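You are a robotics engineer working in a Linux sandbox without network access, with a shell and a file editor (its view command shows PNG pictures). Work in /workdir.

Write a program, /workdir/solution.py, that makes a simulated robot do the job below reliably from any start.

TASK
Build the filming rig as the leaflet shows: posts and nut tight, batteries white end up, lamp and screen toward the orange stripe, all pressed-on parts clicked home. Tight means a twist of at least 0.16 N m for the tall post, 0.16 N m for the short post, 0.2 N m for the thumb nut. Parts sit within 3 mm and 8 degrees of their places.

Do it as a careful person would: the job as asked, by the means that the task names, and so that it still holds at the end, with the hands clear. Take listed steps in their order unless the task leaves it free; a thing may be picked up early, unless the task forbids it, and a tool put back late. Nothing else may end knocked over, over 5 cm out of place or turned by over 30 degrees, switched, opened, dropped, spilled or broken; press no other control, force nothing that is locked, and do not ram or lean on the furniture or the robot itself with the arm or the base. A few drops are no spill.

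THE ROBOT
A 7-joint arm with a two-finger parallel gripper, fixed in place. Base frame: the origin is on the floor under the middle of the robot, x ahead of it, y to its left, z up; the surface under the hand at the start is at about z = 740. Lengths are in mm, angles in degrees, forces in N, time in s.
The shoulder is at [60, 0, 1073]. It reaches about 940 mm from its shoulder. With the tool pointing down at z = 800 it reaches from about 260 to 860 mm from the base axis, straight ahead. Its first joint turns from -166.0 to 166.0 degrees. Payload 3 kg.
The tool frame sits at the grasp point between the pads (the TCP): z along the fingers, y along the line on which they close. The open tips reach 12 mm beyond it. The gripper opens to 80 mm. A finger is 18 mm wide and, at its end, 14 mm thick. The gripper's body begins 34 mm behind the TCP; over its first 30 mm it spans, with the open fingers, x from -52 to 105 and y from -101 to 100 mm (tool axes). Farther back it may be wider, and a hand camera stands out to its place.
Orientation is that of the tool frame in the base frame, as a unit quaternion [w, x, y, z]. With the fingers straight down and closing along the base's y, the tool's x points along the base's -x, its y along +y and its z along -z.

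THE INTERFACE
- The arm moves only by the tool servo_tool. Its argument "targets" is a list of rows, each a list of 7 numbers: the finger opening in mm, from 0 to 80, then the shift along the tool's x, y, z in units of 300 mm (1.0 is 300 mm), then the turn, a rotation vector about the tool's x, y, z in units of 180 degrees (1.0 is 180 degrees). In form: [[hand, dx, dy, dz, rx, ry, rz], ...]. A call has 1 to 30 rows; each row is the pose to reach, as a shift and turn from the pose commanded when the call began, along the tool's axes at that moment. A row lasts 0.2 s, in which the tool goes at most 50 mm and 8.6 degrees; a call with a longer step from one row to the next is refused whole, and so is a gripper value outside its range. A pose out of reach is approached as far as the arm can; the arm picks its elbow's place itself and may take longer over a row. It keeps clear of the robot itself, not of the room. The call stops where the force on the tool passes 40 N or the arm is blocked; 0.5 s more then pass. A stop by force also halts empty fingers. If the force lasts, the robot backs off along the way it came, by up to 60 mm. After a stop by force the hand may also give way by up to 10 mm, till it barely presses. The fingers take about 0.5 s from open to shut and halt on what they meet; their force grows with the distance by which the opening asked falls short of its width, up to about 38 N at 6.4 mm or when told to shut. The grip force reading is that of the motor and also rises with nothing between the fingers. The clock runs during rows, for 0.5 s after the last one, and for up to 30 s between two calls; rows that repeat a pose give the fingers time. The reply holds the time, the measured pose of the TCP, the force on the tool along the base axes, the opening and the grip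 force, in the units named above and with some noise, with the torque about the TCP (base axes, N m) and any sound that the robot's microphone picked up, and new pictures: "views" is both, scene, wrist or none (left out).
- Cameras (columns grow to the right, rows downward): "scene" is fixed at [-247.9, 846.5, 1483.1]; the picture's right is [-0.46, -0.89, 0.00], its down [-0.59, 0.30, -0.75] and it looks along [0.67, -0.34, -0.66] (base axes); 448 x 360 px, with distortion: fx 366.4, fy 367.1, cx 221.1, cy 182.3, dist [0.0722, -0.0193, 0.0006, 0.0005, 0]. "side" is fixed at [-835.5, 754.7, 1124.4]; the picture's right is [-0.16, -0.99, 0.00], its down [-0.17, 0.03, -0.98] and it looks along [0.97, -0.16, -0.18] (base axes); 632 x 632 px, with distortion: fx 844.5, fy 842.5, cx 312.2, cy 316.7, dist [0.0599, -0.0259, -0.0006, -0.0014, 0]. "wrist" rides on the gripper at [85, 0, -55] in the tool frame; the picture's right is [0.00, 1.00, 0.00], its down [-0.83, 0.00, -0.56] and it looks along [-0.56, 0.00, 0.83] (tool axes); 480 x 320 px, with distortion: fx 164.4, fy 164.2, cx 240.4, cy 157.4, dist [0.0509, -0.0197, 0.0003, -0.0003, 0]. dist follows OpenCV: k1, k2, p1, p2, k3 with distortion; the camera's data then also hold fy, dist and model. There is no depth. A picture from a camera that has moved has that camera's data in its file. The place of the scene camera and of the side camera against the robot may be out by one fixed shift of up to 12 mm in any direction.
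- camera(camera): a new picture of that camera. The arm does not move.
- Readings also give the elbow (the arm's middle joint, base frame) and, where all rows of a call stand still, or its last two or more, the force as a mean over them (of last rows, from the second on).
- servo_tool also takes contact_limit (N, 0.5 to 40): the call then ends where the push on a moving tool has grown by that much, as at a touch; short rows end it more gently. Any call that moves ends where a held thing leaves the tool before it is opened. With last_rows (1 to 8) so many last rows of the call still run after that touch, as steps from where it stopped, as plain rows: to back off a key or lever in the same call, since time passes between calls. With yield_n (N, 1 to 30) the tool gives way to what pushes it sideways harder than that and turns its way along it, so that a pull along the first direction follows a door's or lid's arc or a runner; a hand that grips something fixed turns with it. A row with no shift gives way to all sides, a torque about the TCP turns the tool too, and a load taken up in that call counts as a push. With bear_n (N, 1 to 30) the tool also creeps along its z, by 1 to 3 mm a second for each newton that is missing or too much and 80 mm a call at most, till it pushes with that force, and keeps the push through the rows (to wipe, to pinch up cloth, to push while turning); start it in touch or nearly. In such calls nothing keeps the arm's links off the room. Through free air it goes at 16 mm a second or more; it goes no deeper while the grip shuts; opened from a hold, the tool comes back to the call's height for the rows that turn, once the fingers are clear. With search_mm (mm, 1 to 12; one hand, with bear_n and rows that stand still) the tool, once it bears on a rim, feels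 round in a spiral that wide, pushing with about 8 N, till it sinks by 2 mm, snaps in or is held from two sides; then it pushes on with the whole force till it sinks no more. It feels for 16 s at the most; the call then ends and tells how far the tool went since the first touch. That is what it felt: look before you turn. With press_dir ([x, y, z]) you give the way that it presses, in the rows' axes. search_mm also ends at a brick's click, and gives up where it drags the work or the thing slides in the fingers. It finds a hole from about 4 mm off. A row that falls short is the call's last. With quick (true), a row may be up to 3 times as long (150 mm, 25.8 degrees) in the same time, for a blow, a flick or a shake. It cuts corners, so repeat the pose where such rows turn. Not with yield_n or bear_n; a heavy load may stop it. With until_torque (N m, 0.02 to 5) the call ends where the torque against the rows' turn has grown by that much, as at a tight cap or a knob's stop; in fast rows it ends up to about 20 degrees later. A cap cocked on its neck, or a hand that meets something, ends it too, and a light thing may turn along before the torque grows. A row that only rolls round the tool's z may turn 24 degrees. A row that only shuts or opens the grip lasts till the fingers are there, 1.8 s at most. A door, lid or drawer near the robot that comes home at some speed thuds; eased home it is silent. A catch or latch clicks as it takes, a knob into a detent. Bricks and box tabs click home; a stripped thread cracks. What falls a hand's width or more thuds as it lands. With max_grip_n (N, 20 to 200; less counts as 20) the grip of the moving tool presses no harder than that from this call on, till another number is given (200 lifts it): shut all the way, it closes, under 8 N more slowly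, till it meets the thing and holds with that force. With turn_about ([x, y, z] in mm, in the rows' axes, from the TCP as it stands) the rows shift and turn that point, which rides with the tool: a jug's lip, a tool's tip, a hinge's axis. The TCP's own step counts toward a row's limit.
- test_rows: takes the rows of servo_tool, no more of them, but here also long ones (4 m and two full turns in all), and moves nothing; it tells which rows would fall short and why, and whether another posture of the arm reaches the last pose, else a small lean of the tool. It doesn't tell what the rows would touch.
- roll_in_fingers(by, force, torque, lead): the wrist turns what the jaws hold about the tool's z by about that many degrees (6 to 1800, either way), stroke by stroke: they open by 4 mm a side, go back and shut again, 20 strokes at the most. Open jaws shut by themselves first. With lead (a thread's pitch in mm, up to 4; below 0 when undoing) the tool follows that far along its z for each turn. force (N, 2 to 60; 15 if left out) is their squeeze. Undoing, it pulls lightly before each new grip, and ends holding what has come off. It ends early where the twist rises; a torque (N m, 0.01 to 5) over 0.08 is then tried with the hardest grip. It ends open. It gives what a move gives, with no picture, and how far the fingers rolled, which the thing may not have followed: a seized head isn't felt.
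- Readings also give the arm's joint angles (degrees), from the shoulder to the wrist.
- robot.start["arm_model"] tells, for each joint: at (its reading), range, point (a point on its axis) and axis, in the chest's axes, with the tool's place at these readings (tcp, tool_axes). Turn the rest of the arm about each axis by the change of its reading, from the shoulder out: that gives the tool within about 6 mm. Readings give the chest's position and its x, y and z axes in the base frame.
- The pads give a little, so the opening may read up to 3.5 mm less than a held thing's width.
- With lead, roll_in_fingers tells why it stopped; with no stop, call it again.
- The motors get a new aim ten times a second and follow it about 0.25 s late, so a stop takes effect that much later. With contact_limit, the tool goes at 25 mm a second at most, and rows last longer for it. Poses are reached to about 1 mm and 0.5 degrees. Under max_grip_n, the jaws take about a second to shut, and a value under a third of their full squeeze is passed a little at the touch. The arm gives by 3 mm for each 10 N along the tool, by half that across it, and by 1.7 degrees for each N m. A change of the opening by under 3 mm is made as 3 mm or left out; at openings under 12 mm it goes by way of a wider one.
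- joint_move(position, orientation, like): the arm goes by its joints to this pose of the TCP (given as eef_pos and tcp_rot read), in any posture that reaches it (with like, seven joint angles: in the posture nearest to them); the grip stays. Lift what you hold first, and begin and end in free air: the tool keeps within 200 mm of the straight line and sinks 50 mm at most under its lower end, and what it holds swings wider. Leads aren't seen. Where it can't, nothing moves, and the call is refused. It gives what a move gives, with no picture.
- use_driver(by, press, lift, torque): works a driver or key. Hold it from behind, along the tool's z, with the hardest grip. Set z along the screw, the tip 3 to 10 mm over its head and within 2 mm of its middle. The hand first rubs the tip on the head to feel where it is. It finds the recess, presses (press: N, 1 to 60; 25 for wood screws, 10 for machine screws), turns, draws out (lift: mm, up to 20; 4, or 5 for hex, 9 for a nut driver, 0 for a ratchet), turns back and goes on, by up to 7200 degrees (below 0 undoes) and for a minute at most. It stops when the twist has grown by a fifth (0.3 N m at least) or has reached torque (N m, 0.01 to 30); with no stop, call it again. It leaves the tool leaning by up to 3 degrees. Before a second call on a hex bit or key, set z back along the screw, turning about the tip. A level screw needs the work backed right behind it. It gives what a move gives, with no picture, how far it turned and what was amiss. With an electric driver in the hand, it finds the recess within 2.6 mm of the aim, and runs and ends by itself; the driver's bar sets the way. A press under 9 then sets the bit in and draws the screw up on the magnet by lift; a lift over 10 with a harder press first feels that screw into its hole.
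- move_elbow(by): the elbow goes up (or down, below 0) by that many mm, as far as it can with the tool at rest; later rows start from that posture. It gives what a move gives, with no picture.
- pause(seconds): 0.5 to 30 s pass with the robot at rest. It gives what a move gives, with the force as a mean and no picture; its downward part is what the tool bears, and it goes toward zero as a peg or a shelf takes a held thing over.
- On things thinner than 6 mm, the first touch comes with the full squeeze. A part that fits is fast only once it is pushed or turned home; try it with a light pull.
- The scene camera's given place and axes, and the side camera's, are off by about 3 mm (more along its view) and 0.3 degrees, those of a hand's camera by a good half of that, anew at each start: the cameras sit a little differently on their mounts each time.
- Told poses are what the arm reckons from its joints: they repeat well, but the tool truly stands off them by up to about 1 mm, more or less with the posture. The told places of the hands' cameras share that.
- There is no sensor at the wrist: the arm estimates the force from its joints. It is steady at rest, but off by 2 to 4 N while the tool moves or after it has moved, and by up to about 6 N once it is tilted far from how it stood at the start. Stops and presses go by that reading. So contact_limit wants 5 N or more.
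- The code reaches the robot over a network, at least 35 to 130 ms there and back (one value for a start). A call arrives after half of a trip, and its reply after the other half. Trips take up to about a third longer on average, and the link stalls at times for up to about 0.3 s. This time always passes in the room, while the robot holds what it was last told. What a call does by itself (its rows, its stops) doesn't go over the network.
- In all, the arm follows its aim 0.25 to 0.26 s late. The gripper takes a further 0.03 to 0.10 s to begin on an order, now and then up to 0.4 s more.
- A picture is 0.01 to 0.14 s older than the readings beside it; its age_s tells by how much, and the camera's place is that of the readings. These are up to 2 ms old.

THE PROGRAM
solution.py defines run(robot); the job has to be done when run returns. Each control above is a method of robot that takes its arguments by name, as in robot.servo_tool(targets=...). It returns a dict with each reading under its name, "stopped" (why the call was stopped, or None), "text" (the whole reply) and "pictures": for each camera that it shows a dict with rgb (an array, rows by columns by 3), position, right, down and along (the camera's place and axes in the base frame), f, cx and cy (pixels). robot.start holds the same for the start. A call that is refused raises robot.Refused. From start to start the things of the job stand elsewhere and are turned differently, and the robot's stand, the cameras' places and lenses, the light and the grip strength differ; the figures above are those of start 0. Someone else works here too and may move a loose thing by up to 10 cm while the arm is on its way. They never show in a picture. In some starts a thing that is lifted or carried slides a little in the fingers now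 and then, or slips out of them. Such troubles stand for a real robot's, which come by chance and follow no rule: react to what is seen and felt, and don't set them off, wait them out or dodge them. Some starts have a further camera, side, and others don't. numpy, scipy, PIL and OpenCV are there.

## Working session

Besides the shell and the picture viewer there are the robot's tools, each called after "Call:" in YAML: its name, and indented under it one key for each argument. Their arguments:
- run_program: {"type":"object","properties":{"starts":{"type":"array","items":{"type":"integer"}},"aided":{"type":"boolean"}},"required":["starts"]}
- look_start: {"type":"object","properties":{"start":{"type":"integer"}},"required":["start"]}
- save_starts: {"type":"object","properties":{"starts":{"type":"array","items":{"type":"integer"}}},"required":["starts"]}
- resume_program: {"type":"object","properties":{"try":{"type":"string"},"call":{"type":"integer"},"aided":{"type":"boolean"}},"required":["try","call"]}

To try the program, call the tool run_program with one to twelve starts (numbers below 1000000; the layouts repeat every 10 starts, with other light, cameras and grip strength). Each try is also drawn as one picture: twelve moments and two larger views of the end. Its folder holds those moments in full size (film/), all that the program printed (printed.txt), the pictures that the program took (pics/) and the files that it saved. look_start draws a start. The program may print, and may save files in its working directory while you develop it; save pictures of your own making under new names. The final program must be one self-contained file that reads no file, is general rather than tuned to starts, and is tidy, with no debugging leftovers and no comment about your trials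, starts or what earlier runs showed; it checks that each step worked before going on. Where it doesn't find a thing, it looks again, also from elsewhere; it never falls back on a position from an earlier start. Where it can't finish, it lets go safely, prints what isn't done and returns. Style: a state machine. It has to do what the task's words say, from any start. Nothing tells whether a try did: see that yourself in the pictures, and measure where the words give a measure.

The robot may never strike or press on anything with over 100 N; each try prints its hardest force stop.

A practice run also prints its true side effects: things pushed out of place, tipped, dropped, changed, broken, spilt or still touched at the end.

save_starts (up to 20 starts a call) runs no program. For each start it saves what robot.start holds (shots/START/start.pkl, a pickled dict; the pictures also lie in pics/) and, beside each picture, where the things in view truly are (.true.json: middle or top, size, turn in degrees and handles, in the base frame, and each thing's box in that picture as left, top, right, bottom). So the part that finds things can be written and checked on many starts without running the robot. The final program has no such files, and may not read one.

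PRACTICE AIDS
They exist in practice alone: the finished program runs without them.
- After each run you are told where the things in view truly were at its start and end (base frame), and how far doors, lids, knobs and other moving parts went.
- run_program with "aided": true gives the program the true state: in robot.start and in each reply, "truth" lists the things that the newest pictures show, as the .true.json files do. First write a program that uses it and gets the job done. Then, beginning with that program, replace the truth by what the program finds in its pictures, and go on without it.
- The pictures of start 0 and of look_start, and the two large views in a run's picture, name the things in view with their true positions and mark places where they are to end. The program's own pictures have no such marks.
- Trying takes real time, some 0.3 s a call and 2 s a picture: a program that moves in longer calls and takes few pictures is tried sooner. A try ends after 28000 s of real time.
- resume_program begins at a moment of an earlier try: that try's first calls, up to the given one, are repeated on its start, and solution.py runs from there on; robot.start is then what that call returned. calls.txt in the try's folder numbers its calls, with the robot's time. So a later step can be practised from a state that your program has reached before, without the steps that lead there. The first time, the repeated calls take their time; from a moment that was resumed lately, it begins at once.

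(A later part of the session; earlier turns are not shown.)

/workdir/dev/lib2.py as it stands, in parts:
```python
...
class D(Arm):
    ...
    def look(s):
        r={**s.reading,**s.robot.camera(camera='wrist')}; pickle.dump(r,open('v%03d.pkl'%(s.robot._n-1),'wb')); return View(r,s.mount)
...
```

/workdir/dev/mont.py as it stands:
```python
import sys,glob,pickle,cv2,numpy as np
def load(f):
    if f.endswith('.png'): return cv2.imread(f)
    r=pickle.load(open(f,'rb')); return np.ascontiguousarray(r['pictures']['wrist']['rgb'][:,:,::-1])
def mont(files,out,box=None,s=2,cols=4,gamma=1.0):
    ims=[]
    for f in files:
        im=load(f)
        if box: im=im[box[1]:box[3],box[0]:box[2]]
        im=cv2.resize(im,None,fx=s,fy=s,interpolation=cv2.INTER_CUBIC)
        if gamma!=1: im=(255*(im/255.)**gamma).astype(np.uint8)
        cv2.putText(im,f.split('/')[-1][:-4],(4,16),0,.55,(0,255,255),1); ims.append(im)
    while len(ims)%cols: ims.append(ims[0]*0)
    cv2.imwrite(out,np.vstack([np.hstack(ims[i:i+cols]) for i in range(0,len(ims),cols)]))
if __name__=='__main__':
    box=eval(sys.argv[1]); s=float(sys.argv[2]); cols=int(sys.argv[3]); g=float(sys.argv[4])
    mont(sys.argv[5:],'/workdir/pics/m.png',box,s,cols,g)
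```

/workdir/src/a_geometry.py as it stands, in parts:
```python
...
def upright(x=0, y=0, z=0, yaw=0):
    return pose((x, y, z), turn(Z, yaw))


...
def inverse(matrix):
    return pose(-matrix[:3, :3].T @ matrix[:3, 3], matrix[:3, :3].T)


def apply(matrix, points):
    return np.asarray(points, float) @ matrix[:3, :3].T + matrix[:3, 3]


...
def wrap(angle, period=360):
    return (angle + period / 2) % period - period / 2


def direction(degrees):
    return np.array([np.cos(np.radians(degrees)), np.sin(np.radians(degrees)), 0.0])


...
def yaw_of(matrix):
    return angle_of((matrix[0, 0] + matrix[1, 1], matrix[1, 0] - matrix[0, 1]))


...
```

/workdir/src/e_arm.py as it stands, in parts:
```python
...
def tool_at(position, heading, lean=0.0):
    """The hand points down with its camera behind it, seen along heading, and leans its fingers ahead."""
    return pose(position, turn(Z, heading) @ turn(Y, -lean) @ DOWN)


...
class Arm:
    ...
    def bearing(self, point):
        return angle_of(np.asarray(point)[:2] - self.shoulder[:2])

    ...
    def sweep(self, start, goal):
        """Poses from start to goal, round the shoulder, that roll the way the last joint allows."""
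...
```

Call:
resume_program:
  try: "021_start7"
  call: 631
  aided: true

```text
start 7: the program ran to its end; ended at 1158 s after 116 calls; force stops 0; side effects: none; picture: runs/022_start7/film.png
truly, at the start (base frame, mm): rig plate middle [660.0, 150.0, 757.0], turned -90.0 degrees; phone cradle middle [604.0, 525.0, 788.0], turned -86.0 degrees; smartphone middle [804.0, -194.0, 781.0], turned -59.0 degrees; microphone middle [751.0, -285.0, 795.0], turned -59.0 degrees; lamp filter middle [763.0, -219.0, 790.0], turned -59.0 degrees; battery middle [694.0, -191.0, 770.0], turned -59.0 degrees; battery middle [720.0, -233.0, 770.0], turned -59.0 degrees; tall post middle [602.0, 363.0, 776.0], turned 99.0 degrees; short post middle [386.0, 18.0, 764.0], turned 84.0 degrees; thumb nut middle [475.0, 265.0, 749.0], turned 78.0 degrees; video lamp middle [675.0, 383.0, 777.0], turned -106.0 degrees; battery cover middle [497.0, 347.0, 749.0], turned -123.0 degrees; top clamp middle [542.0, 236.0, 751.0], turned -107.0 degrees; microphone holder middle [536.0, -109.0, 762.0], turned -85.0 degrees; windscreen middle [410.0, -151.0, 762.0], turned -70.0 degrees; parts block middle [763.0, -219.0, 752.0], turned -59.0 degrees
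truly, at the end (base frame, mm): rig plate middle [658.0, 151.0, 757.0], turned -90.0 degrees; phone cradle middle [656.0, 151.0, 799.0], turned -91.0 degrees; smartphone middle [680.0, 151.0, 798.0], turned -91.0 degrees; microphone middle [617.0, 91.0, 768.0], turned -143.0 degrees; lamp filter middle [646.0, 287.0, 861.0], turned -89.0 degrees; tall post middle [668.0, 286.0, 788.0], turned 99.0 degrees; short post middle [669.0, 16.0, 775.0], turned 86.0 degrees; thumb nut middle [636.0, 151.0, 772.0], turned 95.0 degrees; video lamp middle [664.0, 286.0, 849.0], turned -89.0 degrees; battery cover middle [672.0, 286.0, 896.0], turned -89.0 degrees; top clamp middle [683.0, 151.0, 839.0], turned -92.0 degrees; microphone holder middle [644.0, 51.0, 767.0], turned -146.0 degrees; windscreen middle [593.0, 128.0, 770.0], turned -145.0 degrees; leaflet middle [859.0, 162.0, 873.0], turned -92.0 degrees; parts block middle [764.0, -218.0, 752.0], turned -59.0 degrees
.0, 1, [805.0, 905.0])"]
  fit microphone [670.8  17.1 804. ] yaw -0.0 tilt 0.0 sup 0.50 n 234
  fit windscreen [ 409.8 -151.   740.5] yaw -0.0 tilt 0.0 sup 0.44 n 238
#58 grip [410.1, -151.2, 770.4] F [-0.  0. -0.] w 27.0 
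  held windscreen [-1.5  0.1  0.3] [ 0.   3.8 -0. ] sup 0.11 n 87
#64 touch, goal [671.2  16.9 931.9] [671.6, 17.3, 909.7] F [-1. -1.  3.] w 37.2 ['stopped in row 11: the force on the tool changed by as much as was asked; t']
  truth ["('microphone', [670.0, 17.0, 855.0], -56.0, 2, [805.0, 905.0])", "('windscreen', [671.0, 18.0, 901.0], -70.0, 0, [879.0, 923.0])"]
#67 bear 8 {'search_mm': 3} [674.5, 17.2, 909.1] F [-1. -1.  8.] w 36.9 ['the tool went since the first touch: [2.7, 0.1, -0.3]']
  truth ["('windscreen', [674.0, 18.0, 900.0], -71.0, 2, [878.0, 923.0])"]
#70 bear 14 {} [674.8, 17.3, 908.6] F [-2.  0. 13.] w 36.9 
  truth ["('windscreen', [674.0, 18.0, 900.0], -70.0, 2, [877.0, 922.0])"]
#73 bear 20 {} [675.4, 16.7, 907.7] F [-1. -2. 19.] w 37.2 ['heard: snap']
  truth ["('windscreen', [674.0, 17.0, 899.0], -70.0, 3, [876.0, 922.0])"]
  truth ["('microphone', [670.0, 17.0, 855.0], -53.0, 1, [805.0, 905.0])", "('windscreen', [670.0, 17.0, 900.0], -70.0, 1, [877.0, 922.0])"]
  fit clamp [542.7 235.5 740.5] yaw -106.9 tilt 0.0 sup 0.68 n 272
#89 grip [542.8, 235.3, 760.2] F [-0.  0.  1.] w 35.3 
  held clamp [-0.4  0.4 -0.2] [-0.3 -0.4  0.2] sup 0.67 n 128
#95 touch, goal [683.5 150.8 846.9] [683.2, 150.4, 851.2] F [-2. -0. -1.] w 35.3 ['stopped in row 6: the force on the tool changed by as much as was asked; th']
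  truth ["('phone cradle', [656.0, 151.0, 799.0], -91.0, 0, [751.0, 846.0])", "('top clamp', [683.0, 151.0, 842.0], -91.0, 0, [831.0, 853.0])"]
#98 bear 8 {'search_mm': 3} [683.5, 149.3, 848.4] F [-2. -1.  7.] w 35.3 ['the tool went since the first touch: [0.0, -0.7, -1.4]', 'stopped in row 5: it sank and bears again, or is held from two sides; the c']
  truth ["('top clamp', [683.0, 150.0, 839.0], -93.0, 1, [828.0, 851.0])"]
#101 bear 14 {} [683.8, 149.4, 847.6] F [-8.  0. 12.] w 35.3 
  truth ["('top clamp', [684.0, 151.0, 839.0], -93.0, 2, [827.0, 850.0])"]
#104 bear 20 {} [683.8, 149.4, 847.4] F [-11.  -0.  19.] w 35.3 ['heard: snap']
  truth ["('top clamp', [684.0, 151.0, 838.0], -93.0, 2, [827.0, 850.0])"]
  truth ["('phone cradle', [656.0, 151.0, 799.0], -91.0, 0, [751.0, 846.0])", "('smartphone', [680.0, 151.0, 798.0], -91.0, 0, [763.0, 834.0])", "('top clamp', [683.0, 151.0, 839.0], -92.0, 0, [828.0, 850.0])"]
```

```bash
cd /workdir; head -c 2200 runs/022_start7/printed.txt
```

```text
  fit holder [669.5  16.2 786.8] yaw 0.0 tilt 0.0 sup 0.96 n 206
  fit microphone [ 751.9 -285.2  746.5] yaw -58.8 tilt 0.0 sup 0.22 n 216
#18 grip [751.7, -285.1, 832.6] F [-0. -1.  2.] w 15.6 
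  held microphone [0.2 0.3 0.4] [-0.1 -0.1 -0. ] sup 0.39 n 111
#24 touch, goal [669.3  16.3 917.1] [670.5, 16.1, 891.8] F [-1. -1.  2.] w 15.6 ['stopped in row 9: the force on the tool changed by as much as was asked; th']
  truth ["('microphone holder', [669.0, 16.0, 809.0], -85.0, 1, [786.0, 832.0])", "('microphone', [669.0, 17.0, 855.0], -59.0, 0, [805.0, 904.0])"]
#27 bear 8 {'search_mm': 3} [672.9, 17.1, 890.5] F [-1. -1.  7.] w 15.6 ['the tool went since the first touch: [2.5, 0.8, -1.2]']
  truth ["('microphone', [671.0, 17.0, 855.0], -57.0, 2, [805.0, 905.0])"]
#30 bear 14 {} [673.6, 16.8, 890.5] F [-6. -1. 12.] w 15.6 
  truth ["('microphone', [671.0, 17.0, 855.0], -56.0, 2, [805.0, 905.0])"]
#33 bear 20 {} [674.5, 16.8, 890.3] F [-6. -2. 18.] w 15.6 
  truth ["('microphone', [672.0, 17.0, 855.0], -56.0, 3, [805.0, 905.0])"]
#36 bear 26 {} [675.9, 16.6, 889.9] F [-5. -2. 24.] w 15.6 
  truth ["('microphone', [672.0, 17.0, 855.0], -56.0, 3, [804.0, 905.0])"]
  truth ["('microphone holder', [669.0, 16.0, 809.0], -87.0, 1, [786.0, 832.0])", "('microphone', [670.0, 17.0, 855.0], -56.0, 1, [805.0, 905.0])"]
  fit microphone [670.8  17.1 804. ] yaw -0.0 tilt 0.0 sup 0.50 n 234
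  fit windscreen [ 409.8 -151.   740.5] yaw -0.0 tilt 0.0 sup 0.44 n 238
#58 grip [410.1, -151.2, 770.4] F [-0.  0. -0.] w 27.0 
  held windscreen [-1.5  0.1  0.3] [ 0.   3.8 -0. ] sup 0.11 n 87
#64 touch, goal [671.2  16.9 931.9] [671.6, 17.3, 909.7] F [-1. -1.  3.] w 37.2 ['stopped in row 11: the force on the tool changed by as much as was asked; t']
  truth ["('microphone', [670.0, 17.0, 855.0], -56.0, 2, [805.0, 905.0])", "('windscreen', [671.0, 18.0, 901.0], -70.0, 0, [879.0, 923.0])"]
#67 bear 8 {'search_mm': 3} [674.5, 17.2, 909.1] F [-1. -1.  8.] w 36.9 ['the tool went since the first touch: [2.7, 0.1, -0.3]']
  truth ["('windscreen', [674.0, 18.0, 900.0], -71.0, 2, [878.0, 923.0])"]
#70 bear 14 {} [674.8, 17.3, 908.6] F [-2.  0. 13.] w 36.9 
  truth ["('windscreen', [674.0, 18.0, 900.0
```

View /workdir/runs/022_start7/film.png

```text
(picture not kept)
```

```bash
cd /workdir; cat > dev/lay.py <<'E'
import json,glob,pickle,numpy as np
for f in ('a_geometry','b_parts','c_vision','e_arm'): exec(open('/workdir/src/%s.py'%f).read())
NAMES={'rig plate':'plate','phone cradle':'cradle','smartphone':'phone','microphone':'microphone','lamp filter':'filter','tall post':'tall post','short post':'short post','thumb nut':'nut','video lamp':'lamp','battery cover':'cover','top clamp':'clamp','microphone holder':'holder','windscreen':'windscreen','parts block':'block','leaflet':'leaflet'}
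def things(s):
    T={}
    for f in glob.glob('/workdir/shots/%d/pics/*.true.json'%s):
        for t in json.load(open(f))['things']: T[NAMES.get(t['name'],t['name'])]=t
    return T
if __name__=='__main__':
  for s in range(10):
    T=things(s); st=pickle.load(open('shots/%d/start.pkl'%s,'rb'))
    P=upright(*T['plate']['centre'][:2],0,T['plate']['yaw']); I=inverse(P)
    f=lambda p:'%d,%d'%tuple(apply(I,[p[0],p[1],0])[:2])
    print(s,'sh',f([60,0]),'tcp',f(st['eef_pos']),round(st['eef_pos'][2]),'|',' '.join('%s %s%s'%(n[:5],f(t['centre']),'/%d'%wrap(t['yaw']-T['plate']['yaw']) if n in('lamp','cradle','cover','clamp','block','leaflet') else '') for n,t in sorted(T.items()) if n not in('plate','phone','filter','microphone','battery')))
E
python3 dev/lay.py; grep -h -i "roll\|twist" runs/01[0-2]_start7/printed.txt | cut -c1-400 | head
```

```text
0 sh 59,-730 tcp -19,-210 1084 | clamp 31,-143/6 cover -163,-185/-16 cradl -394,-12/23 holde 239,-165 lamp -270,88/-22 nut -58,-162 short 114,-172 tall  -250,4 winds 365,-109
1 sh 321,-698 tcp 520,-329 1026 | clamp 65,-132/-2 cover -181,-258/17 cradl -334,-230/-25 holde 235,-27 lamp -253,-16/9 nut 27,-225 short 175,-203 tall  -241,-166 winds 380,12
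2 sh 99,-712 tcp 338,-486 1060 | clamp 44,-137/-4 cover -281,15/18 cradl -326,-91/-28 holde 286,-74 lamp -245,87/-16 nut -79,-135 short 247,-133 tall  -140,119 winds 405,-148
3 sh 29,-753 tcp -122,-394 1076 | clamp -43,-143/5 cover -149,-107/-13 cradl -355,-2/-56 holde 148,-137 lamp -241,91/20 nut -110,-164 short 187,-232 tall  -256,-32 winds 233,-126
4 sh 10,-744 tcp 36,-302 1066 | clamp 2,-157/-37 cover -230,0/1 cradl -389,-75/-38 holde 108,-203 lamp -301,83/19 nut -109,-177 short 60,-154 tall  -214,93 winds 255,-239
5 sh 192,-718 tcp -192,-383 983 | clamp 38,-127/6 cover -220,-204/7 cradl -373,-107/-3 holde 175,-207 lamp -277,22/18 nut -77,-171 short 199,-100 tall  -192,-94 winds 401,-144
6 sh 141,-755 tcp 79,-280 1002 | clamp -100,-158/-5 cover -138,-241/5 cradl -360,-151/-33 holde 234,-138 lamp -230,12/1 nut -51,-241 short 215,-87 tall  -276,-106 winds 307,-100
7 sh 149,-600 tcp 277,-219 1010 | block 369,103/31 clamp -86,-118/-17 cover -197,-162/-33 cradl -375,-55/4 holde 259,-124 lamp -232,15/-16 nut -115,-184 short 131,-274 tall  -213,-57 winds 300,-250
8 sh 18,-732 tcp 360,-368 996 | clamp 57,-128/-25 cover -193,-139/-17 cradl -344,60/0 holde 244,-166 lamp -242,78/-10 nut -127,-154 short 138,-226 tall  -205,-11 winds 267,-99
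9 sh 162,-758 tcp 405,-415 1038 | clamp 83,-195/-10 cover -192,-234/33 cradl -391,-116/26 holde 288,-134 lamp -240,21/7 nut -119,-214 short 257,-193 tall  -199,-50 winds 379,-119
#25 roll_in_fingers{'by': 1800, 'force': 15, 'torque': 0.25, 'lead': 1.3} t 199.9 [669.3, 14.2, 776.4] F [-1.0, 0.2, -0.4] M [0.13, -0.03, -0.04] w 39.9 0.1 j7 113.3 ['mean force: [-1.19, 0.2, -0.4]', 'fingers rolled: 1030.0', 'strokes: 7'] 
#80 roll_in_fingers{'by': 1800, 'force': 15, 'torque': 0.3, 'lead': 1.3} t 306.2 [632.1, 158.6, 783.1] F [-1.7, -0.2, 1.3] M [0.07, -0.06, -0.02] w 0.0 0.0 j7 -35.9 ['mean force: [-1.77, -0.13, 1.24]', 'stops so far: 1, the hardest at 40 N', 'fingers rolled: 120.0', 'strokes: 2', 'stopped: the grip shut on nothing'] 
#2 roll_in_fingers{'by': 720, 'force': 15, 'torque': 0.25, 'lead': 1.3} t 221.4 [669.5, 14.9, 777.2] F [-0.6, -0.4, 0.4] M [0.04, -0.06, -0.06] w 38.8 0.1 j7 -58.8 ['mean force: [-1.03, -0.15, 0.23]', 'fingers rolled: 31.0', 'strokes: 2', 'stopped: the twist at the wrist rose to the torque asked for'] 
#56 roll_in_fingers{'by': 1800, 'force': 15, 'torque': 0.3, 'lead': 1.3} t 320.7 [638.2, 148.8, 787.8] F [-1.0, -0.9, -0.4] M [-0.02, -0.04, 0.1] w 0.0 0.0 j7 18.1 ['mean force: [-0.98, -0.88, -0.34]', 'fingers rolled: 41.0', 'strokes: 1', 'stopped: the grip shut on nothing'] 
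```

```bash
cd /workdir; python3 dev/mont.py None 1 4 1 shots/{1,2,3,4,5,6,8,9}/pics/000_scene.png shots/{11,12,13,15}/pics/000_scene.png 2>&1 | tail -1; python3 - <<'E'
import cv2,numpy as np
ims=[cv2.resize(cv2.imread('/workdir/shots/%d/pics/000_wrist.png'%s),(448,299)) for s in (1,2,3,4,5,6,8,9)]
m=cv2.imread('/workdir/pics/m.png'); print(m.shape)
cv2.imwrite('/workdir/pics/m.png',np.vstack([m[:720],np.hstack(ims[:4]),np.hstack(ims[4:])]))
E
```

```text
(1080, 1792, 3)
```

View /workdir/pics/m.png

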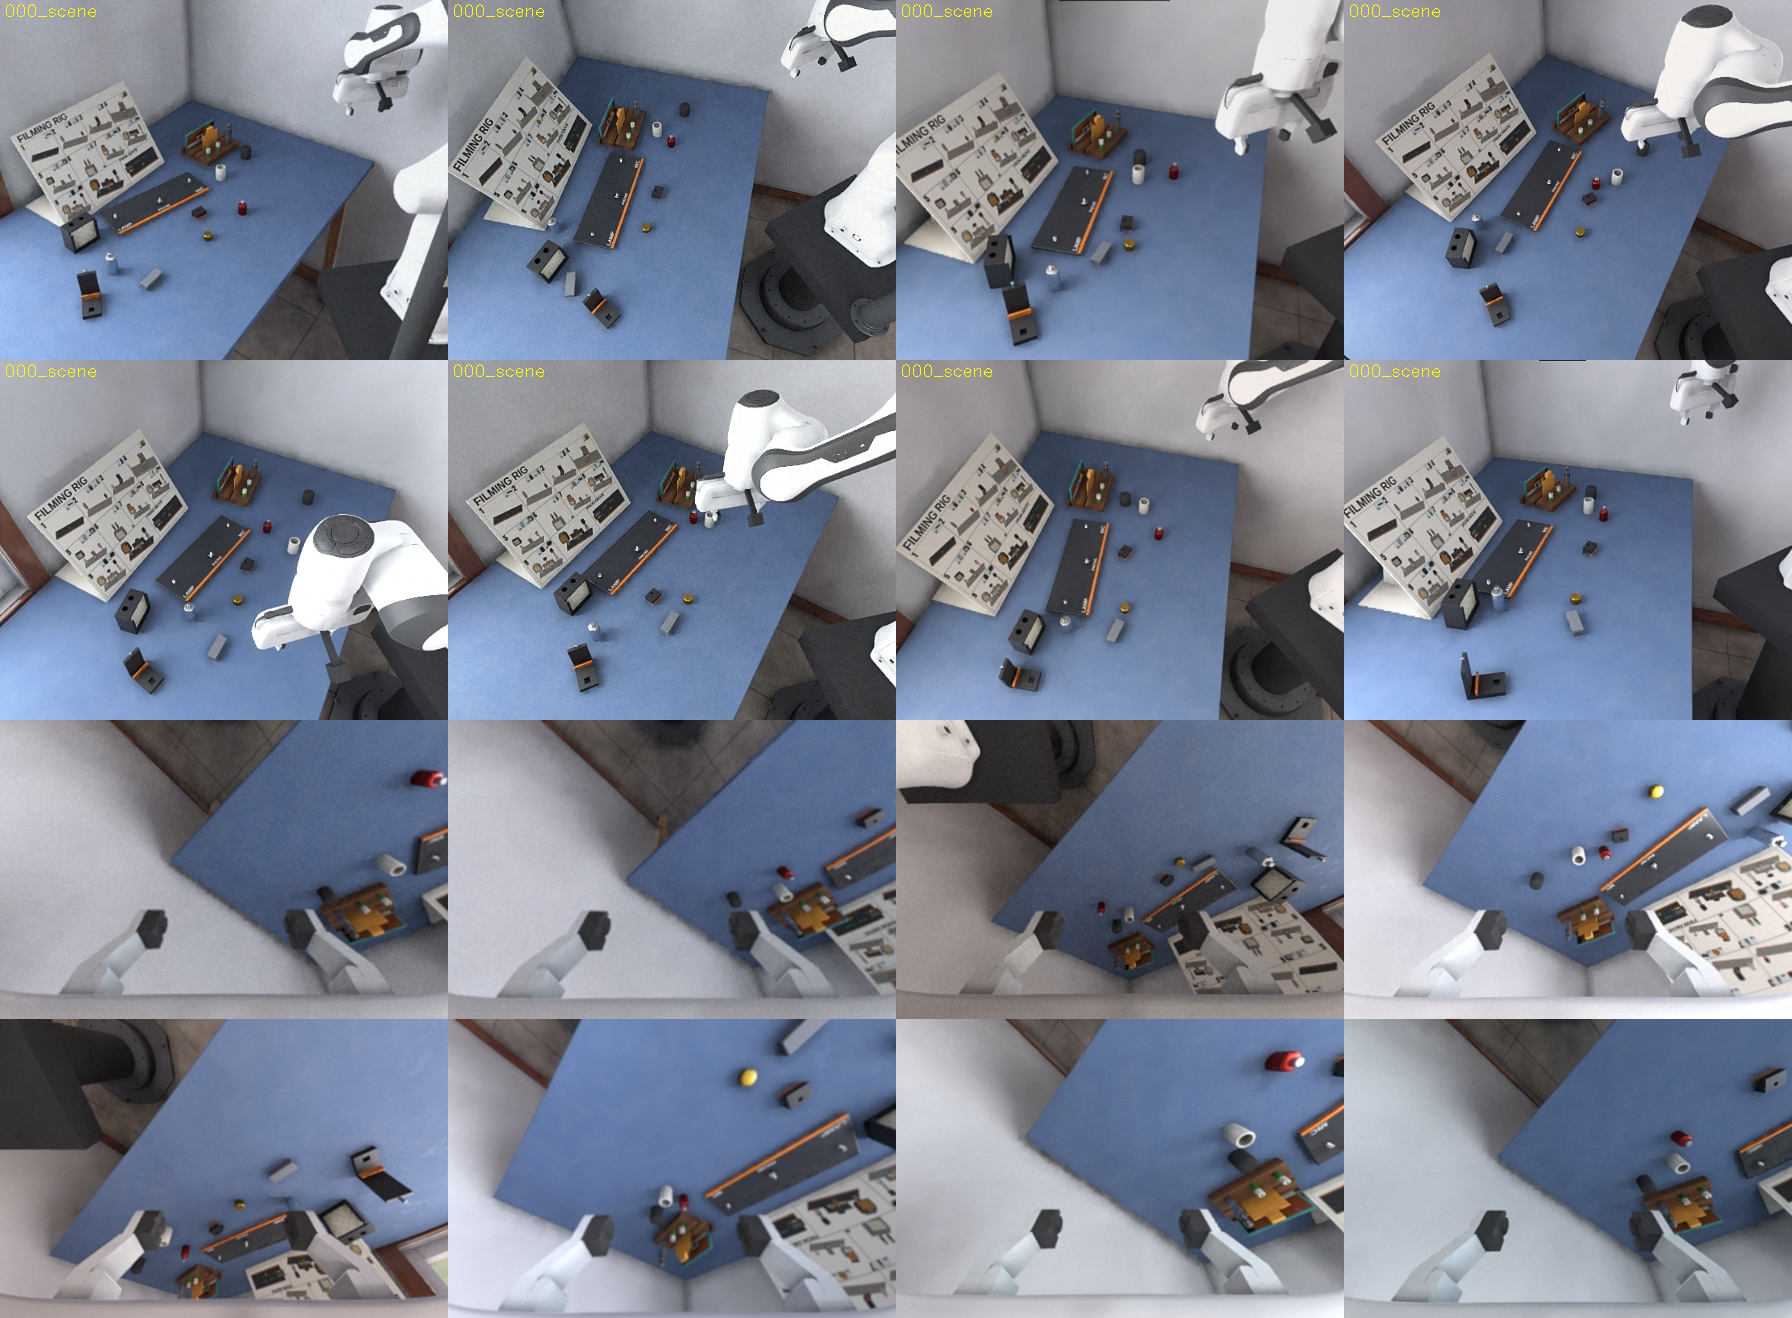

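```bash
cd /workdir; cat > solution.py <<'E'
exec(open('/workdir/dev/lib2.py').read())
def run(robot):
    a=D(robot); a.mount=np.eye(4)
    t=[t for t in robot.start['truth'] if t['name']=='rig plate'][0]
    P=upright(*t['centre'][:2],740.5,t['yaw']); b0=a.bearing(t['centre'])
    pickle.dump(dict(robot.start),open('start.pkl','wb'))
    def go(T):
        a.fly(a.sweep(a.aim,T),80); a.look()
    def at(r,b,z,h=0,lean=0): return tool_at(np.r_[(a.shoulder+direction(b0+b)*r)[:2],z],b0+b+h,lean)
    for b in (0,-15,15): go(at(520,b,1080))
    for b in (30,15,0,-15,-30): go(at(560,b,990))
    for b,h in ((-30,80),(-15,80),(0,80),(15,80),(15,-80),(30,-80)): go(at(750,b,990,h))
    y=yaw_of(P)+90
    for x,yy,z,h,l in ((-80,-40,930,50,0),(-60,-70,900,-10,25),(0,-50,920,100,10),(60,-60,900,0,-15),(70,-40,930,-70,10),(0,-20,950,170,0)):
        go(tool_at(apply(P,[x,yy,z-740.5]),y+h,l))
E
```

```text
(no output)
```

Call:
run_program:
  starts: [20,21,22,23,24,25,26,27,28,29]
  aided: true

```text
start 20: the program ran to its end; ended at 63 s after 41 calls; force stops 0; side effects: none; picture: runs/023_start20/film.png
truly, at the start (base frame, mm): rig plate middle [494.0, 590.0, 757.0], turned -41.0 degrees; phone cradle middle [188.0, 840.0, 788.0], turned -18.0 degrees; smartphone middle [778.0, 441.0, 781.0], turned -46.0 degrees; microphone middle [746.0, 340.0, 795.0], turned -46.0 degrees; lamp filter middle [744.0, 407.0, 790.0], turned -46.0 degrees; battery middle [670.0, 419.0, 770.0], turned -46.0 degrees; battery middle [704.0, 383.0, 770.0], turned -46.0 degrees; tall post middle [308.0, 758.0, 776.0], turned 128.0 degrees; short post middle [467.0, 385.0, 764.0], turned 115.0 degrees; thumb nut middle [343.0, 506.0, 749.0], turned 169.0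 degrees; video lamp middle [348.0, 834.0, 777.0], turned -63.0 degrees; battery cover middle [249.0, 557.0, 749.0], turned -57.0 degrees; top clamp middle [423.0, 461.0, 751.0], turned -35.0 degrees; microphone holder middle [566.0, 308.0, 762.0], turned -35.0 degrees; windscreen middle [698.0, 268.0, 762.0], turned -76.0 degrees
truly, at the end (base frame, mm): rig plate middle [494.0, 590.0, 757.0], turned -41.0 degrees; phone cradle middle [188.0, 840.0, 788.0], turned -18.0 degrees; smartphone middle [778.0, 441.0, 781.0], turned -46.0 degrees; microphone middle [746.0, 340.0, 795.0], turned -46.0 degrees; lamp filter middle [744.0, 407.0, 790.0], turned -46.0 degrees; battery middle [670.0, 419.0, 770.0], turned -46.0 degrees; battery middle [704.0, 383.0, 770.0], turned -46.0 degrees; tall post middle [308.0, 758.0, 776.0], turned 128.0 degrees; short post middle [467.0, 385.0, 764.0], turned 115.0 degrees; thumb nut middle [343.0, 506.0, 749.0], turned 169.0 degrees; video lamp middle [348.0, 834.0, 777.0], turned -63.0 degrees; battery cover middle [249.0, 557.0, 749.0], turned -57.0 degrees; top clamp middle [423.0, 461.0, 751.0], turned -35.0 degrees; microphone holder middle [566.0, 308.0, 762.0], turned -35.0 degrees; windscreen middle [698.0, 268.0, 762.0], turned -76.0 degrees; leaflet middle [645.0, 774.0, 873.0], turned -45.0 degrees

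start 21: the program ran to its end; ended at 62 s after 41 calls; force stops 0; side effects: none; picture: runs/023_start21/film.png
truly, at the start (base frame, mm): rig plate middle [515.0, 620.0, 757.0], turned -61.0 degrees; phone cradle middle [151.0, 801.0, 788.0], turned -86.0 degrees; smartphone middle [813.0, 439.0, 781.0], turned -51.0 degrees; microphone middle [772.0, 342.0, 795.0], turned -51.0 degrees; lamp filter middle [775.0, 409.0, 790.0], turned -51.0 degrees; battery middle [703.0, 427.0, 770.0], turned -51.0 degrees; battery middle [734.0, 388.0, 770.0], turned -51.0 degrees; tall post middle [252.0, 750.0, 776.0], turned 121.0 degrees; short post middle [422.0, 368.0, 764.0], turned 156.0 degrees; thumb nut middle [331.0, 487.0, 749.0], turned 156.0 degrees; video lamp middle [378.0, 834.0, 777.0], turned -52.0 degrees; battery cover middle [201.0, 653.0, 749.0], turned -44.0 degrees; top clamp middle [431.0, 498.0, 751.0], turned -63.0 degrees; microphone holder middle [605.0, 401.0, 762.0], turned -29.0 degrees; windscreen middle [710.0, 293.0, 762.0], turned -10.0 degrees
truly, at the end (base frame, mm): rig plate middle [515.0, 620.0, 757.0], turned -61.0 degrees; phone cradle middle [151.0, 801.0, 788.0], turned -86.0 degrees; smartphone middle [813.0, 439.0, 781.0], turned -51.0 degrees; microphone middle [772.0, 342.0, 795.0], turned -51.0 degrees; lamp filter middle [775.0, 409.0, 790.0], turned -51.0 degrees; battery middle [703.0, 427.0, 770.0], turned -51.0 degrees; battery middle [734.0, 388.0, 770.0], turned -51.0 degrees; tall post middle [252.0, 750.0, 776.0], turned 121.0 degrees; short post middle [422.0, 368.0, 764.0], turned 156.0 degrees; thumb nut middle [331.0, 487.0, 749.0], turned 156.0 degrees; video lamp middle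 [378.0, 834.0, 777.0], turned -52.0 degrees; battery cover middle [201.0, 653.0, 749.0], turned -44.0 degrees; top clamp middle [431.0, 498.0, 751.0], turned -63.0 degrees; microphone holder middle [605.0, 401.0, 762.0], turned -29.0 degrees; windscreen middle [710.0, 293.0, 762.0], turned -10.0 degrees; leaflet middle [645.0, 794.0, 873.0], turned -45.0 degrees

start 22: the program ran to its end; ended at 59 s after 41 calls; force stops 0; side effects: none; picture: runs/023_start22/film.png
truly, at the start (base frame, mm): rig plate middle [473.0, 589.0, 757.0], turned -43.0 degrees; phone cradle middle [172.0, 745.0, 788.0], turned -71.0 degrees; smartphone middle [743.0, 474.0, 781.0], turned -42.0 degrees; microphone middle [717.0, 372.0, 795.0], turned -42.0 degrees; lamp filter middle [710.0, 438.0, 790.0], turned -42.0 degrees; battery middle [636.0, 446.0, 770.0], turned -42.0 degrees; battery middle [673.0, 412.0, 770.0], turned -42.0 degrees; tall post middle [452.0, 772.0, 776.0], turned 120.0 degrees; short post middle [563.0, 322.0, 764.0], turned 105.0 degrees; thumb nut middle [323.0, 544.0, 749.0], turned 131.0 degrees; video lamp middle [353.0, 820.0, 777.0], turned -59.0 degrees; battery cover middle [278.0, 792.0, 749.0], turned -25.0 degrees; top clamp middle [412.0, 458.0, 751.0], turned -47.0 degrees; microphone holder middle [632.0, 339.0, 762.0], turned -32.0 degrees; windscreen middle [668.0, 204.0, 762.0], turned -49.0 degrees; parts block middle [710.0, 438.0, 752.0], turned -42.0 degrees
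truly, at the end (base frame, mm): rig plate middle [473.0, 589.0, 757.0], turned -43.0 degrees; phone cradle middle [172.0, 745.0, 788.0], turned -71.0 degrees; smartphone middle [743.0, 474.0, 781.0], turned -42.0 degrees; microphone middle [717.0, 372.0, 795.0], turned -42.0 degrees; lamp filter middle [710.0, 438.0, 790.0], turned -42.0 degrees; battery middle [636.0, 446.0, 770.0], turned -42.0 degrees; battery middle [673.0, 412.0, 770.0], turned -42.0 degrees; tall post middle [452.0, 772.0, 776.0], turned 120.0 degrees; short post middle [563.0, 322.0, 764.0], turned 105.0 degrees; thumb nut middle [323.0, 544.0, 749.0], turned 131.0 degrees; video lamp middle [353.0, 820.0, 777.0], turned -59.0 degrees; battery cover middle [278.0, 792.0, 749.0], turned -25.0 degrees; top clamp middle [412.0, 458.0, 751.0], turned -47.0 degrees; microphone holder middle [632.0, 339.0, 762.0], turned -32.0 degrees; windscreen middle [668.0, 204.0, 762.0], turned -49.0 degrees; leaflet middle [687.0, 735.0, 873.0], turned -42.0 degrees

start 23: the program ran to its end; ended at 61 s after 41 calls; force stops 0; side effects: none; picture: runs/023_start23/film.png
truly, at the start (base frame, mm): rig plate middle [511.0, 604.0, 757.0], turned -39.0 degrees; phone cradle middle [233.0, 826.0, 788.0], turned -95.0 degrees; smartphone middle [817.0, 451.0, 781.0], turned -53.0 degrees; microphone middle [773.0, 355.0, 795.0], turned -53.0 degrees; lamp filter middle [779.0, 422.0, 790.0], turned -53.0 degrees; battery middle [706.0, 443.0, 770.0], turned -53.0 degrees; battery middle [737.0, 403.0, 770.0], turned -53.0 degrees; tall post middle [291.0, 740.0, 776.0], turned 133.0 degrees; short post middle [510.0, 305.0, 764.0], turned 115.0 degrees; thumb nut middle [322.0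, 546.0, 749.0], turned 145.0 degrees; video lamp middle [381.0, 827.0, 777.0], turned -19.0 degrees; battery cover middle [327.0, 615.0, 749.0], turned -52.0 degrees; top clamp middle [387.0, 520.0, 751.0], turned -34.0 degrees; microphone holder middle [540.0, 404.0, 762.0], turned -70.0 degrees; windscreen middle [613.0, 359.0, 762.0], turned -83.0 degrees
truly, at the end (base frame, mm): rig plate middle [511.0, 604.0, 757.0], turned -39.0 degrees; phone cradle middle [233.0, 826.0, 788.0], turned -95.0 degrees; smartphone middle [817.0, 451.0, 781.0], turned -53.0 degrees; microphone middle [773.0, 355.0, 795.0], turned -53.0 degrees; lamp filter middle [779.0, 422.0, 790.0], turned -53.0 degrees; battery middle [706.0, 443.0, 770.0], turned -53.0 degrees; battery middle [737.0, 403.0, 770.0], turned -53.0 degrees; tall post middle [291.0, 740.0, 776.0], turned 133.0 degrees; short post middle [510.0, 305.0, 764.0], turned 115.0 degrees; thumb nut middle [322.0, 546.0, 749.0], turned 145.0 degrees; video lamp middle [381.0, 827.0, 777.0], turned -19.0 degrees; battery cover middle [327.0, 615.0, 749.0], turned -52.0 degrees; top clamp middle [387.0, 520.0, 751.0], turned -34.0 degrees; microphone holder middle [540.0, 404.0, 762.0], turned -70.0 degrees; windscreen middle [613.0, 359.0, 762.0], turned -83.0 degrees; leaflet middle [648.0, 796.0, 873.0], turned -46.0 degrees

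start 24: the program ran to its end; ended at 65 s after 41 calls; force stops 0; side effects: none; picture: runs/023_start24/film.png
truly, at the start (base frame, mm): rig plate middle [530.0, 577.0, 757.0], turned -40.0 degrees; phone cradle middle [183.0, 769.0, 788.0], turned -78.0 degrees; smartphone middle [788.0, 418.0, 781.0], turned -56.0 degrees; microphone middle [739.0, 324.0, 795.0], turned -56.0 degrees; lamp filter middle [748.0, 391.0, 790.0], turned -56.0 degrees; battery middle [677.0, 415.0, 770.0], turned -56.0 degrees; battery middle [705.0, 374.0, 770.0], turned -56.0 degrees; tall post middle [426.0, 786.0, 776.0], turned 131.0 degrees; short post middle [477.0, 420.0, 764.0], turned 170.0 degrees; thumb nut middle [332.0, 511.0, 749.0], turned 136.0 degrees; video lamp middle [353.0, 835.0, 777.0], turned -21.0 degrees; battery cover middle [353.0, 725.0, 749.0], turned -39.0 degrees; top clamp middle [431.0, 455.0, 751.0], turned -77.0 degrees; microphone holder middle [482.0, 351.0, 762.0], turned -61.0 degrees; windscreen middle [572.0, 229.0, 762.0], turned -36.0 degrees
truly, at the end (base frame, mm): rig plate middle [530.0, 577.0, 757.0], turned -40.0 degrees; phone cradle middle [183.0, 769.0, 788.0], turned -78.0 degrees; smartphone middle [788.0, 418.0, 781.0], turned -56.0 degrees; microphone middle [739.0, 324.0, 795.0], turned -56.0 degrees; lamp filter middle [748.0, 391.0, 790.0], turned -56.0 degrees; battery middle [677.0, 415.0, 770.0], turned -56.0 degrees; battery middle [705.0, 374.0, 770.0], turned -56.0 degrees; tall post middle [426.0, 786.0, 776.0], turned 131.0 degrees; short post middle [477.0, 420.0, 764.0], turned 170.0 degrees; thumb nut middle [332.0, 511.0, 749.0], turned 136.0 degrees; video lamp middle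 [353.0, 835.0, 777.0], turned -21.0 degrees; battery cover middle [353.0, 725.0, 749.0], turned -39.0 degrees; top clamp middle [431.0, 455.0, 751.0], turned -77.0 degrees; microphone holder middle [482.0, 351.0, 762.0], turned -61.0 degrees; windscreen middle [572.0, 229.0, 762.0], turned -36.0 degrees; leaflet middle [672.0, 776.0, 873.0], turned -48.0 degrees

start 25: the program ran to its end; ended at 60 s after 41 calls; force stops 0; side effects: none; picture: runs/023_start25/film.png
truly, at the start (base frame, mm): rig plate middle [508.0, 594.0, 757.0], turned -52.0 degrees; phone cradle middle [193.0, 822.0, 788.0], turned -55.0 degrees; smartphone middle [810.0, 438.0, 781.0], turned -38.0 degrees; microphone middle [792.0, 334.0, 795.0], turned -38.0 degrees; lamp filter middle [780.0, 400.0, 790.0], turned -38.0 degrees; battery middle [705.0, 401.0, 770.0], turned -38.0 degrees; battery middle [745.0, 371.0, 770.0], turned -38.0 degrees; tall post middle [315.0, 687.0, 776.0], turned 123.0 degrees; short post middle [552.0, 375.0, 764.0], turned 145.0 degrees; thumb nut middle [325.0, 550.0, 749.0], turned 155.0 degrees; video lamp middle [355.0, 826.0, 777.0], turned -34.0 degrees; battery cover middle [211.0, 642.0, 749.0], turned -45.0 degrees; top clamp middle [431.0, 485.0, 751.0], turned -46.0 degrees; microphone holder middle [453.0, 328.0, 762.0], turned -34.0 degrees; windscreen middle [641.0, 189.0, 762.0], turned -48.0 degrees; parts block middle [780.0, 400.0, 752.0], turned -38.0 degrees
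truly, at the end (base frame, mm): rig plate middle [508.0, 594.0, 757.0], turned -52.0 degrees; phone cradle middle [193.0, 822.0, 788.0], turned -55.0 degrees; smartphone middle [810.0, 438.0, 781.0], turned -38.0 degrees; microphone middle [792.0, 334.0, 795.0], turned -38.0 degrees; lamp filter middle [780.0, 400.0, 790.0], turned -38.0 degrees; battery middle [705.0, 401.0, 770.0], turned -38.0 degrees; battery middle [745.0, 371.0, 770.0], turned -38.0 degrees; tall post middle [315.0, 687.0, 776.0], turned 123.0 degrees; short post middle [552.0, 375.0, 764.0], turned 145.0 degrees; thumb nut middle [325.0, 550.0, 749.0], turned 155.0 degrees; video lamp middle [355.0, 826.0, 777.0], turned -34.0 degrees; battery cover middle [211.0, 642.0, 749.0], turned -45.0 degrees; top clamp middle [431.0, 485.0, 751.0], turned -46.0 degrees; microphone holder middle [453.0, 328.0, 762.0], turned -34.0 degrees; windscreen middle [641.0, 189.0, 762.0], turned -48.0 degrees; leaflet middle [643.0, 815.0, 873.0], turned -45.0 degrees

start 26: the program ran to its end; ended at 62 s after 41 calls; force stops 0; side effects: none; picture: runs/023_start26/film.png
truly, at the start (base frame, mm): rig plate middle [527.0, 611.0, 757.0], turned -48.0 degrees; phone cradle middle [173.0, 778.0, 788.0], turned -81.0 degrees; smartphone middle [792.0, 434.0, 781.0], turned -33.0 degrees; microphone middle [783.0, 329.0, 795.0], turned -33.0 degrees; lamp filter middle [766.0, 394.0, 790.0], turned -33.0 degrees; battery middle [691.0, 389.0, 770.0], turned -33.0 degrees; battery middle [733.0, 362.0, 770.0], turned -33.0 degrees; tall post middle [263.0, 745.0, 776.0], turned 148.0 degrees; short post middle [606.0, 392.0, 764.0], turned 129.0 degrees; thumb nut middle [313.0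, 488.0, 749.0], turned 102.0 degrees; video lamp middle [382.0, 790.0, 777.0], turned -47.0 degrees; battery cover middle [255.0, 552.0, 749.0], turned -43.0 degrees; top clamp middle [342.0, 580.0, 751.0], turned -53.0 degrees; microphone holder middle [581.0, 344.0, 762.0], turned -29.0 degrees; windscreen middle [658.0, 315.0, 762.0], turned -38.0 degrees
truly, at the end (base frame, mm): rig plate middle [527.0, 611.0, 757.0], turned -48.0 degrees; phone cradle middle [173.0, 778.0, 788.0], turned -81.0 degrees; smartphone middle [792.0, 434.0, 781.0], turned -33.0 degrees; microphone middle [783.0, 329.0, 795.0], turned -33.0 degrees; lamp filter middle [766.0, 394.0, 790.0], turned -33.0 degrees; battery middle [691.0, 389.0, 770.0], turned -33.0 degrees; battery middle [733.0, 362.0, 770.0], turned -33.0 degrees; tall post middle [263.0, 745.0, 776.0], turned 148.0 degrees; short post middle [606.0, 392.0, 764.0], turned 129.0 degrees; thumb nut middle [313.0, 488.0, 749.0], turned 102.0 degrees; video lamp middle [382.0, 790.0, 777.0], turned -47.0 degrees; battery cover middle [255.0, 552.0, 749.0], turned -43.0 degrees; top clamp middle [342.0, 580.0, 751.0], turned -53.0 degrees; microphone holder middle [581.0, 344.0, 762.0], turned -29.0 degrees; windscreen middle [658.0, 315.0, 762.0], turned -38.0 degrees; leaflet middle [659.0, 801.0, 873.0], turned -46.0 degrees

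start 27: the program ran to its end; ended at 60 s after 41 calls; force stops 0; side effects: none; picture: runs/023_start27/film.png
truly, at the start (base frame, mm): rig plate middle [660.0, 150.0, 757.0], turned -90.0 degrees; phone cradle middle [604.0, 525.0, 788.0], turned -86.0 degrees; smartphone middle [805.0, -193.0, 781.0], turned -59.0 degrees; microphone middle [751.0, -284.0, 795.0], turned -59.0 degrees; lamp filter middle [763.0, -218.0, 790.0], turned -59.0 degrees; battery middle [694.0, -190.0, 770.0], turned -59.0 degrees; battery middle [720.0, -233.0, 770.0], turned -59.0 degrees; tall post middle [602.0, 363.0, 776.0], turned 99.0 degrees; short post middle [386.0, 18.0, 764.0], turned 84.0 degrees; thumb nut middle [475.0, 265.0, 749.0], turned 78.0 degrees; video lamp middle [675.0, 384.0, 777.0], turned -106.0 degrees; battery cover middle [497.0, 347.0, 749.0], turned -123.0 degrees; top clamp middle [542.0, 236.0, 751.0], turned -107.0 degrees; microphone holder middle [536.0, -109.0, 762.0], turned -85.0 degrees; windscreen middle [410.0, -151.0, 762.0], turned -70.0 degrees; leaflet middle [858.0, 162.0, 873.0], turned -92.0 degrees
truly, at the end (base frame, mm): rig plate middle [660.0, 150.0, 757.0], turned -90.0 degrees; phone cradle middle [604.0, 525.0, 788.0], turned -86.0 degrees; smartphone middle [805.0, -193.0, 781.0], turned -59.0 degrees; microphone middle [751.0, -284.0, 795.0], turned -59.0 degrees; lamp filter middle [763.0, -218.0, 790.0], turned -59.0 degrees; battery middle [694.0, -190.0, 770.0], turned -59.0 degrees; battery middle [720.0, -233.0, 770.0], turned -59.0 degrees; tall post middle [602.0, 363.0, 776.0], turned 99.0 degrees; short post middle [386.0, 18.0, 764.0], turned 84.0 degrees; thumb nut middle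 [475.0, 265.0, 749.0], turned 78.0 degrees; video lamp middle [675.0, 384.0, 777.0], turned -106.0 degrees; battery cover middle [497.0, 347.0, 749.0], turned -123.0 degrees; top clamp middle [542.0, 236.0, 751.0], turned -107.0 degrees; microphone holder middle [536.0, -109.0, 762.0], turned -85.0 degrees; windscreen middle [410.0, -151.0, 762.0], turned -70.0 degrees; leaflet middle [858.0, 162.0, 873.0], turned -92.0 degrees

start 28: the program ran to its end; ended at 60 s after 41 calls; force stops 0; side effects: none; picture: runs/023_start28/film.png
truly, at the start (base frame, mm): rig plate middle [507.0, 581.0, 757.0], turned -39.0 degrees; phone cradle middle [277.0, 845.0, 788.0], turned -39.0 degrees; smartphone middle [792.0, 447.0, 781.0], turned -43.0 degrees; microphone middle [765.0, 345.0, 795.0], turned -43.0 degrees; lamp filter middle [759.0, 412.0, 790.0], turned -43.0 degrees; battery middle [685.0, 420.0, 770.0], turned -43.0 degrees; battery middle [721.0, 386.0, 770.0], turned -43.0 degrees; tall post middle [340.0, 701.0, 776.0], turned 127.0 degrees; short post middle [472.0, 318.0, 764.0], turned 106.0 degrees; thumb nut middle [311.0, 541.0, 749.0], turned 99.0 degrees; video lamp middle [368.0, 794.0, 777.0], turned -49.0 degrees; battery cover middle [269.0, 594.0, 749.0], turned -56.0 degrees; top clamp middle [471.0, 445.0, 751.0], turned -64.0 degrees; microphone holder middle [592.0, 298.0, 762.0], turned -31.0 degrees; windscreen middle [652.0, 335.0, 762.0], turned -62.0 degrees
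truly, at the end (base frame, mm): rig plate middle [507.0, 581.0, 757.0], turned -39.0 degrees; phone cradle middle [277.0, 845.0, 788.0], turned -39.0 degrees; smartphone middle [792.0, 447.0, 781.0], turned -43.0 degrees; microphone middle [765.0, 345.0, 795.0], turned -43.0 degrees; lamp filter middle [759.0, 412.0, 790.0], turned -43.0 degrees; battery middle [685.0, 420.0, 770.0], turned -43.0 degrees; battery middle [721.0, 386.0, 770.0], turned -43.0 degrees; tall post middle [340.0, 701.0, 776.0], turned 127.0 degrees; short post middle [472.0, 318.0, 764.0], turned 106.0 degrees; thumb nut middle [311.0, 541.0, 749.0], turned 99.0 degrees; video lamp middle [368.0, 794.0, 777.0], turned -49.0 degrees; battery cover middle [269.0, 594.0, 749.0], turned -56.0 degrees; top clamp middle [471.0, 445.0, 751.0], turned -64.0 degrees; microphone holder middle [592.0, 298.0, 762.0], turned -31.0 degrees; windscreen middle [652.0, 335.0, 762.0], turned -62.0 degrees; leaflet middle [686.0, 770.0, 873.0], turned -46.0 degrees

start 29: the program ran to its end; ended at 60 s after 41 calls; force stops 0; side effects: none; picture: runs/023_start29/film.png
truly, at the start (base frame, mm): rig plate middle [515.0, 628.0, 757.0], turned -48.0 degrees; phone cradle middle [166.0, 841.0, 788.0], turned -22.0 degrees; smartphone middle [801.0, 413.0, 781.0], turned -59.0 degrees; microphone middle [748.0, 322.0, 795.0], turned -59.0 degrees; lamp filter middle [760.0, 388.0, 790.0], turned -59.0 degrees; battery middle [691.0, 416.0, 770.0], turned -59.0 degrees; battery middle [716.0, 373.0, 770.0], turned -59.0 degrees; tall post middle [344.0, 743.0, 776.0], turned 152.0 degrees; short post middle [544.0, 307.0, 764.0], turned 135.0 degrees; thumb nut middle [276.0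, 573.0, 749.0], turned 158.0 degrees; video lamp middle [370.0, 821.0, 777.0], turned -41.0 degrees; battery cover middle [212.0, 614.0, 749.0], turned -15.0 degrees; top clamp middle [426.0, 435.0, 751.0], turned -58.0 degrees; microphone holder middle [608.0, 323.0, 762.0], turned -52.0 degrees; windscreen middle [680.0, 266.0, 762.0], turned -31.0 degrees
truly, at the end (base frame, mm): rig plate middle [515.0, 628.0, 757.0], turned -48.0 degrees; phone cradle middle [166.0, 841.0, 788.0], turned -22.0 degrees; smartphone middle [801.0, 413.0, 781.0], turned -59.0 degrees; microphone middle [748.0, 322.0, 795.0], turned -59.0 degrees; lamp filter middle [760.0, 388.0, 790.0], turned -59.0 degrees; battery middle [691.0, 416.0, 770.0], turned -59.0 degrees; battery middle [716.0, 373.0, 770.0], turned -59.0 degrees; tall post middle [344.0, 743.0, 776.0], turned 152.0 degrees; short post middle [544.0, 307.0, 764.0], turned 135.0 degrees; thumb nut middle [276.0, 573.0, 749.0], turned 158.0 degrees; video lamp middle [370.0, 821.0, 777.0], turned -41.0 degrees; battery cover middle [212.0, 614.0, 749.0], turned -15.0 degrees; top clamp middle [426.0, 435.0, 751.0], turned -58.0 degrees; microphone holder middle [608.0, 323.0, 762.0], turned -52.0 degrees; windscreen middle [680.0, 266.0, 762.0], turned -31.0 degrees; leaflet middle [609.0, 807.0, 873.0], turned -45.0 degrees
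```

```bash
cd /workdir; ls runs/023_start22 | head -30 | tr '\n' ' '; python3 dev/mont.py None 0.9 4 1 runs/023_start22/v*.pkl; python3 - <<'E'
import pickle,collections
r=pickle.load(open('/workdir/runs/023_start22/v001.pkl','rb')) if 0 else None
import glob
for f in sorted(glob.glob('/workdir/runs/023_start22/v*.pkl'))[:1]:
    r=pickle.load(open(f,'rb')); print([t for t in r['truth'] if t['name'] in('leaflet',)], {t['name'] for t in r['truth']})
E
```

```text
calls.txt film film.png pics printed.txt solution.py start.pkl v002.pkl v004.pkl v006.pkl v008.pkl v010.pkl v012.pkl v014.pkl v016.pkl v018.pkl v020.pkl v022.pkl v024.pkl v026.pkl v028.pkl v030.pkl v032.pkl v034.pkl v036.pkl v038.pkl v041.pkl [] {'windscreen', 'tall post', 'battery', 'battery cover', 'microphone holder', 'microphone', 'thumb nut', 'rig plate', 'video lamp', 'short post', 'phone cradle', 'top clamp', 'lamp filter', 'smartphone'}
```

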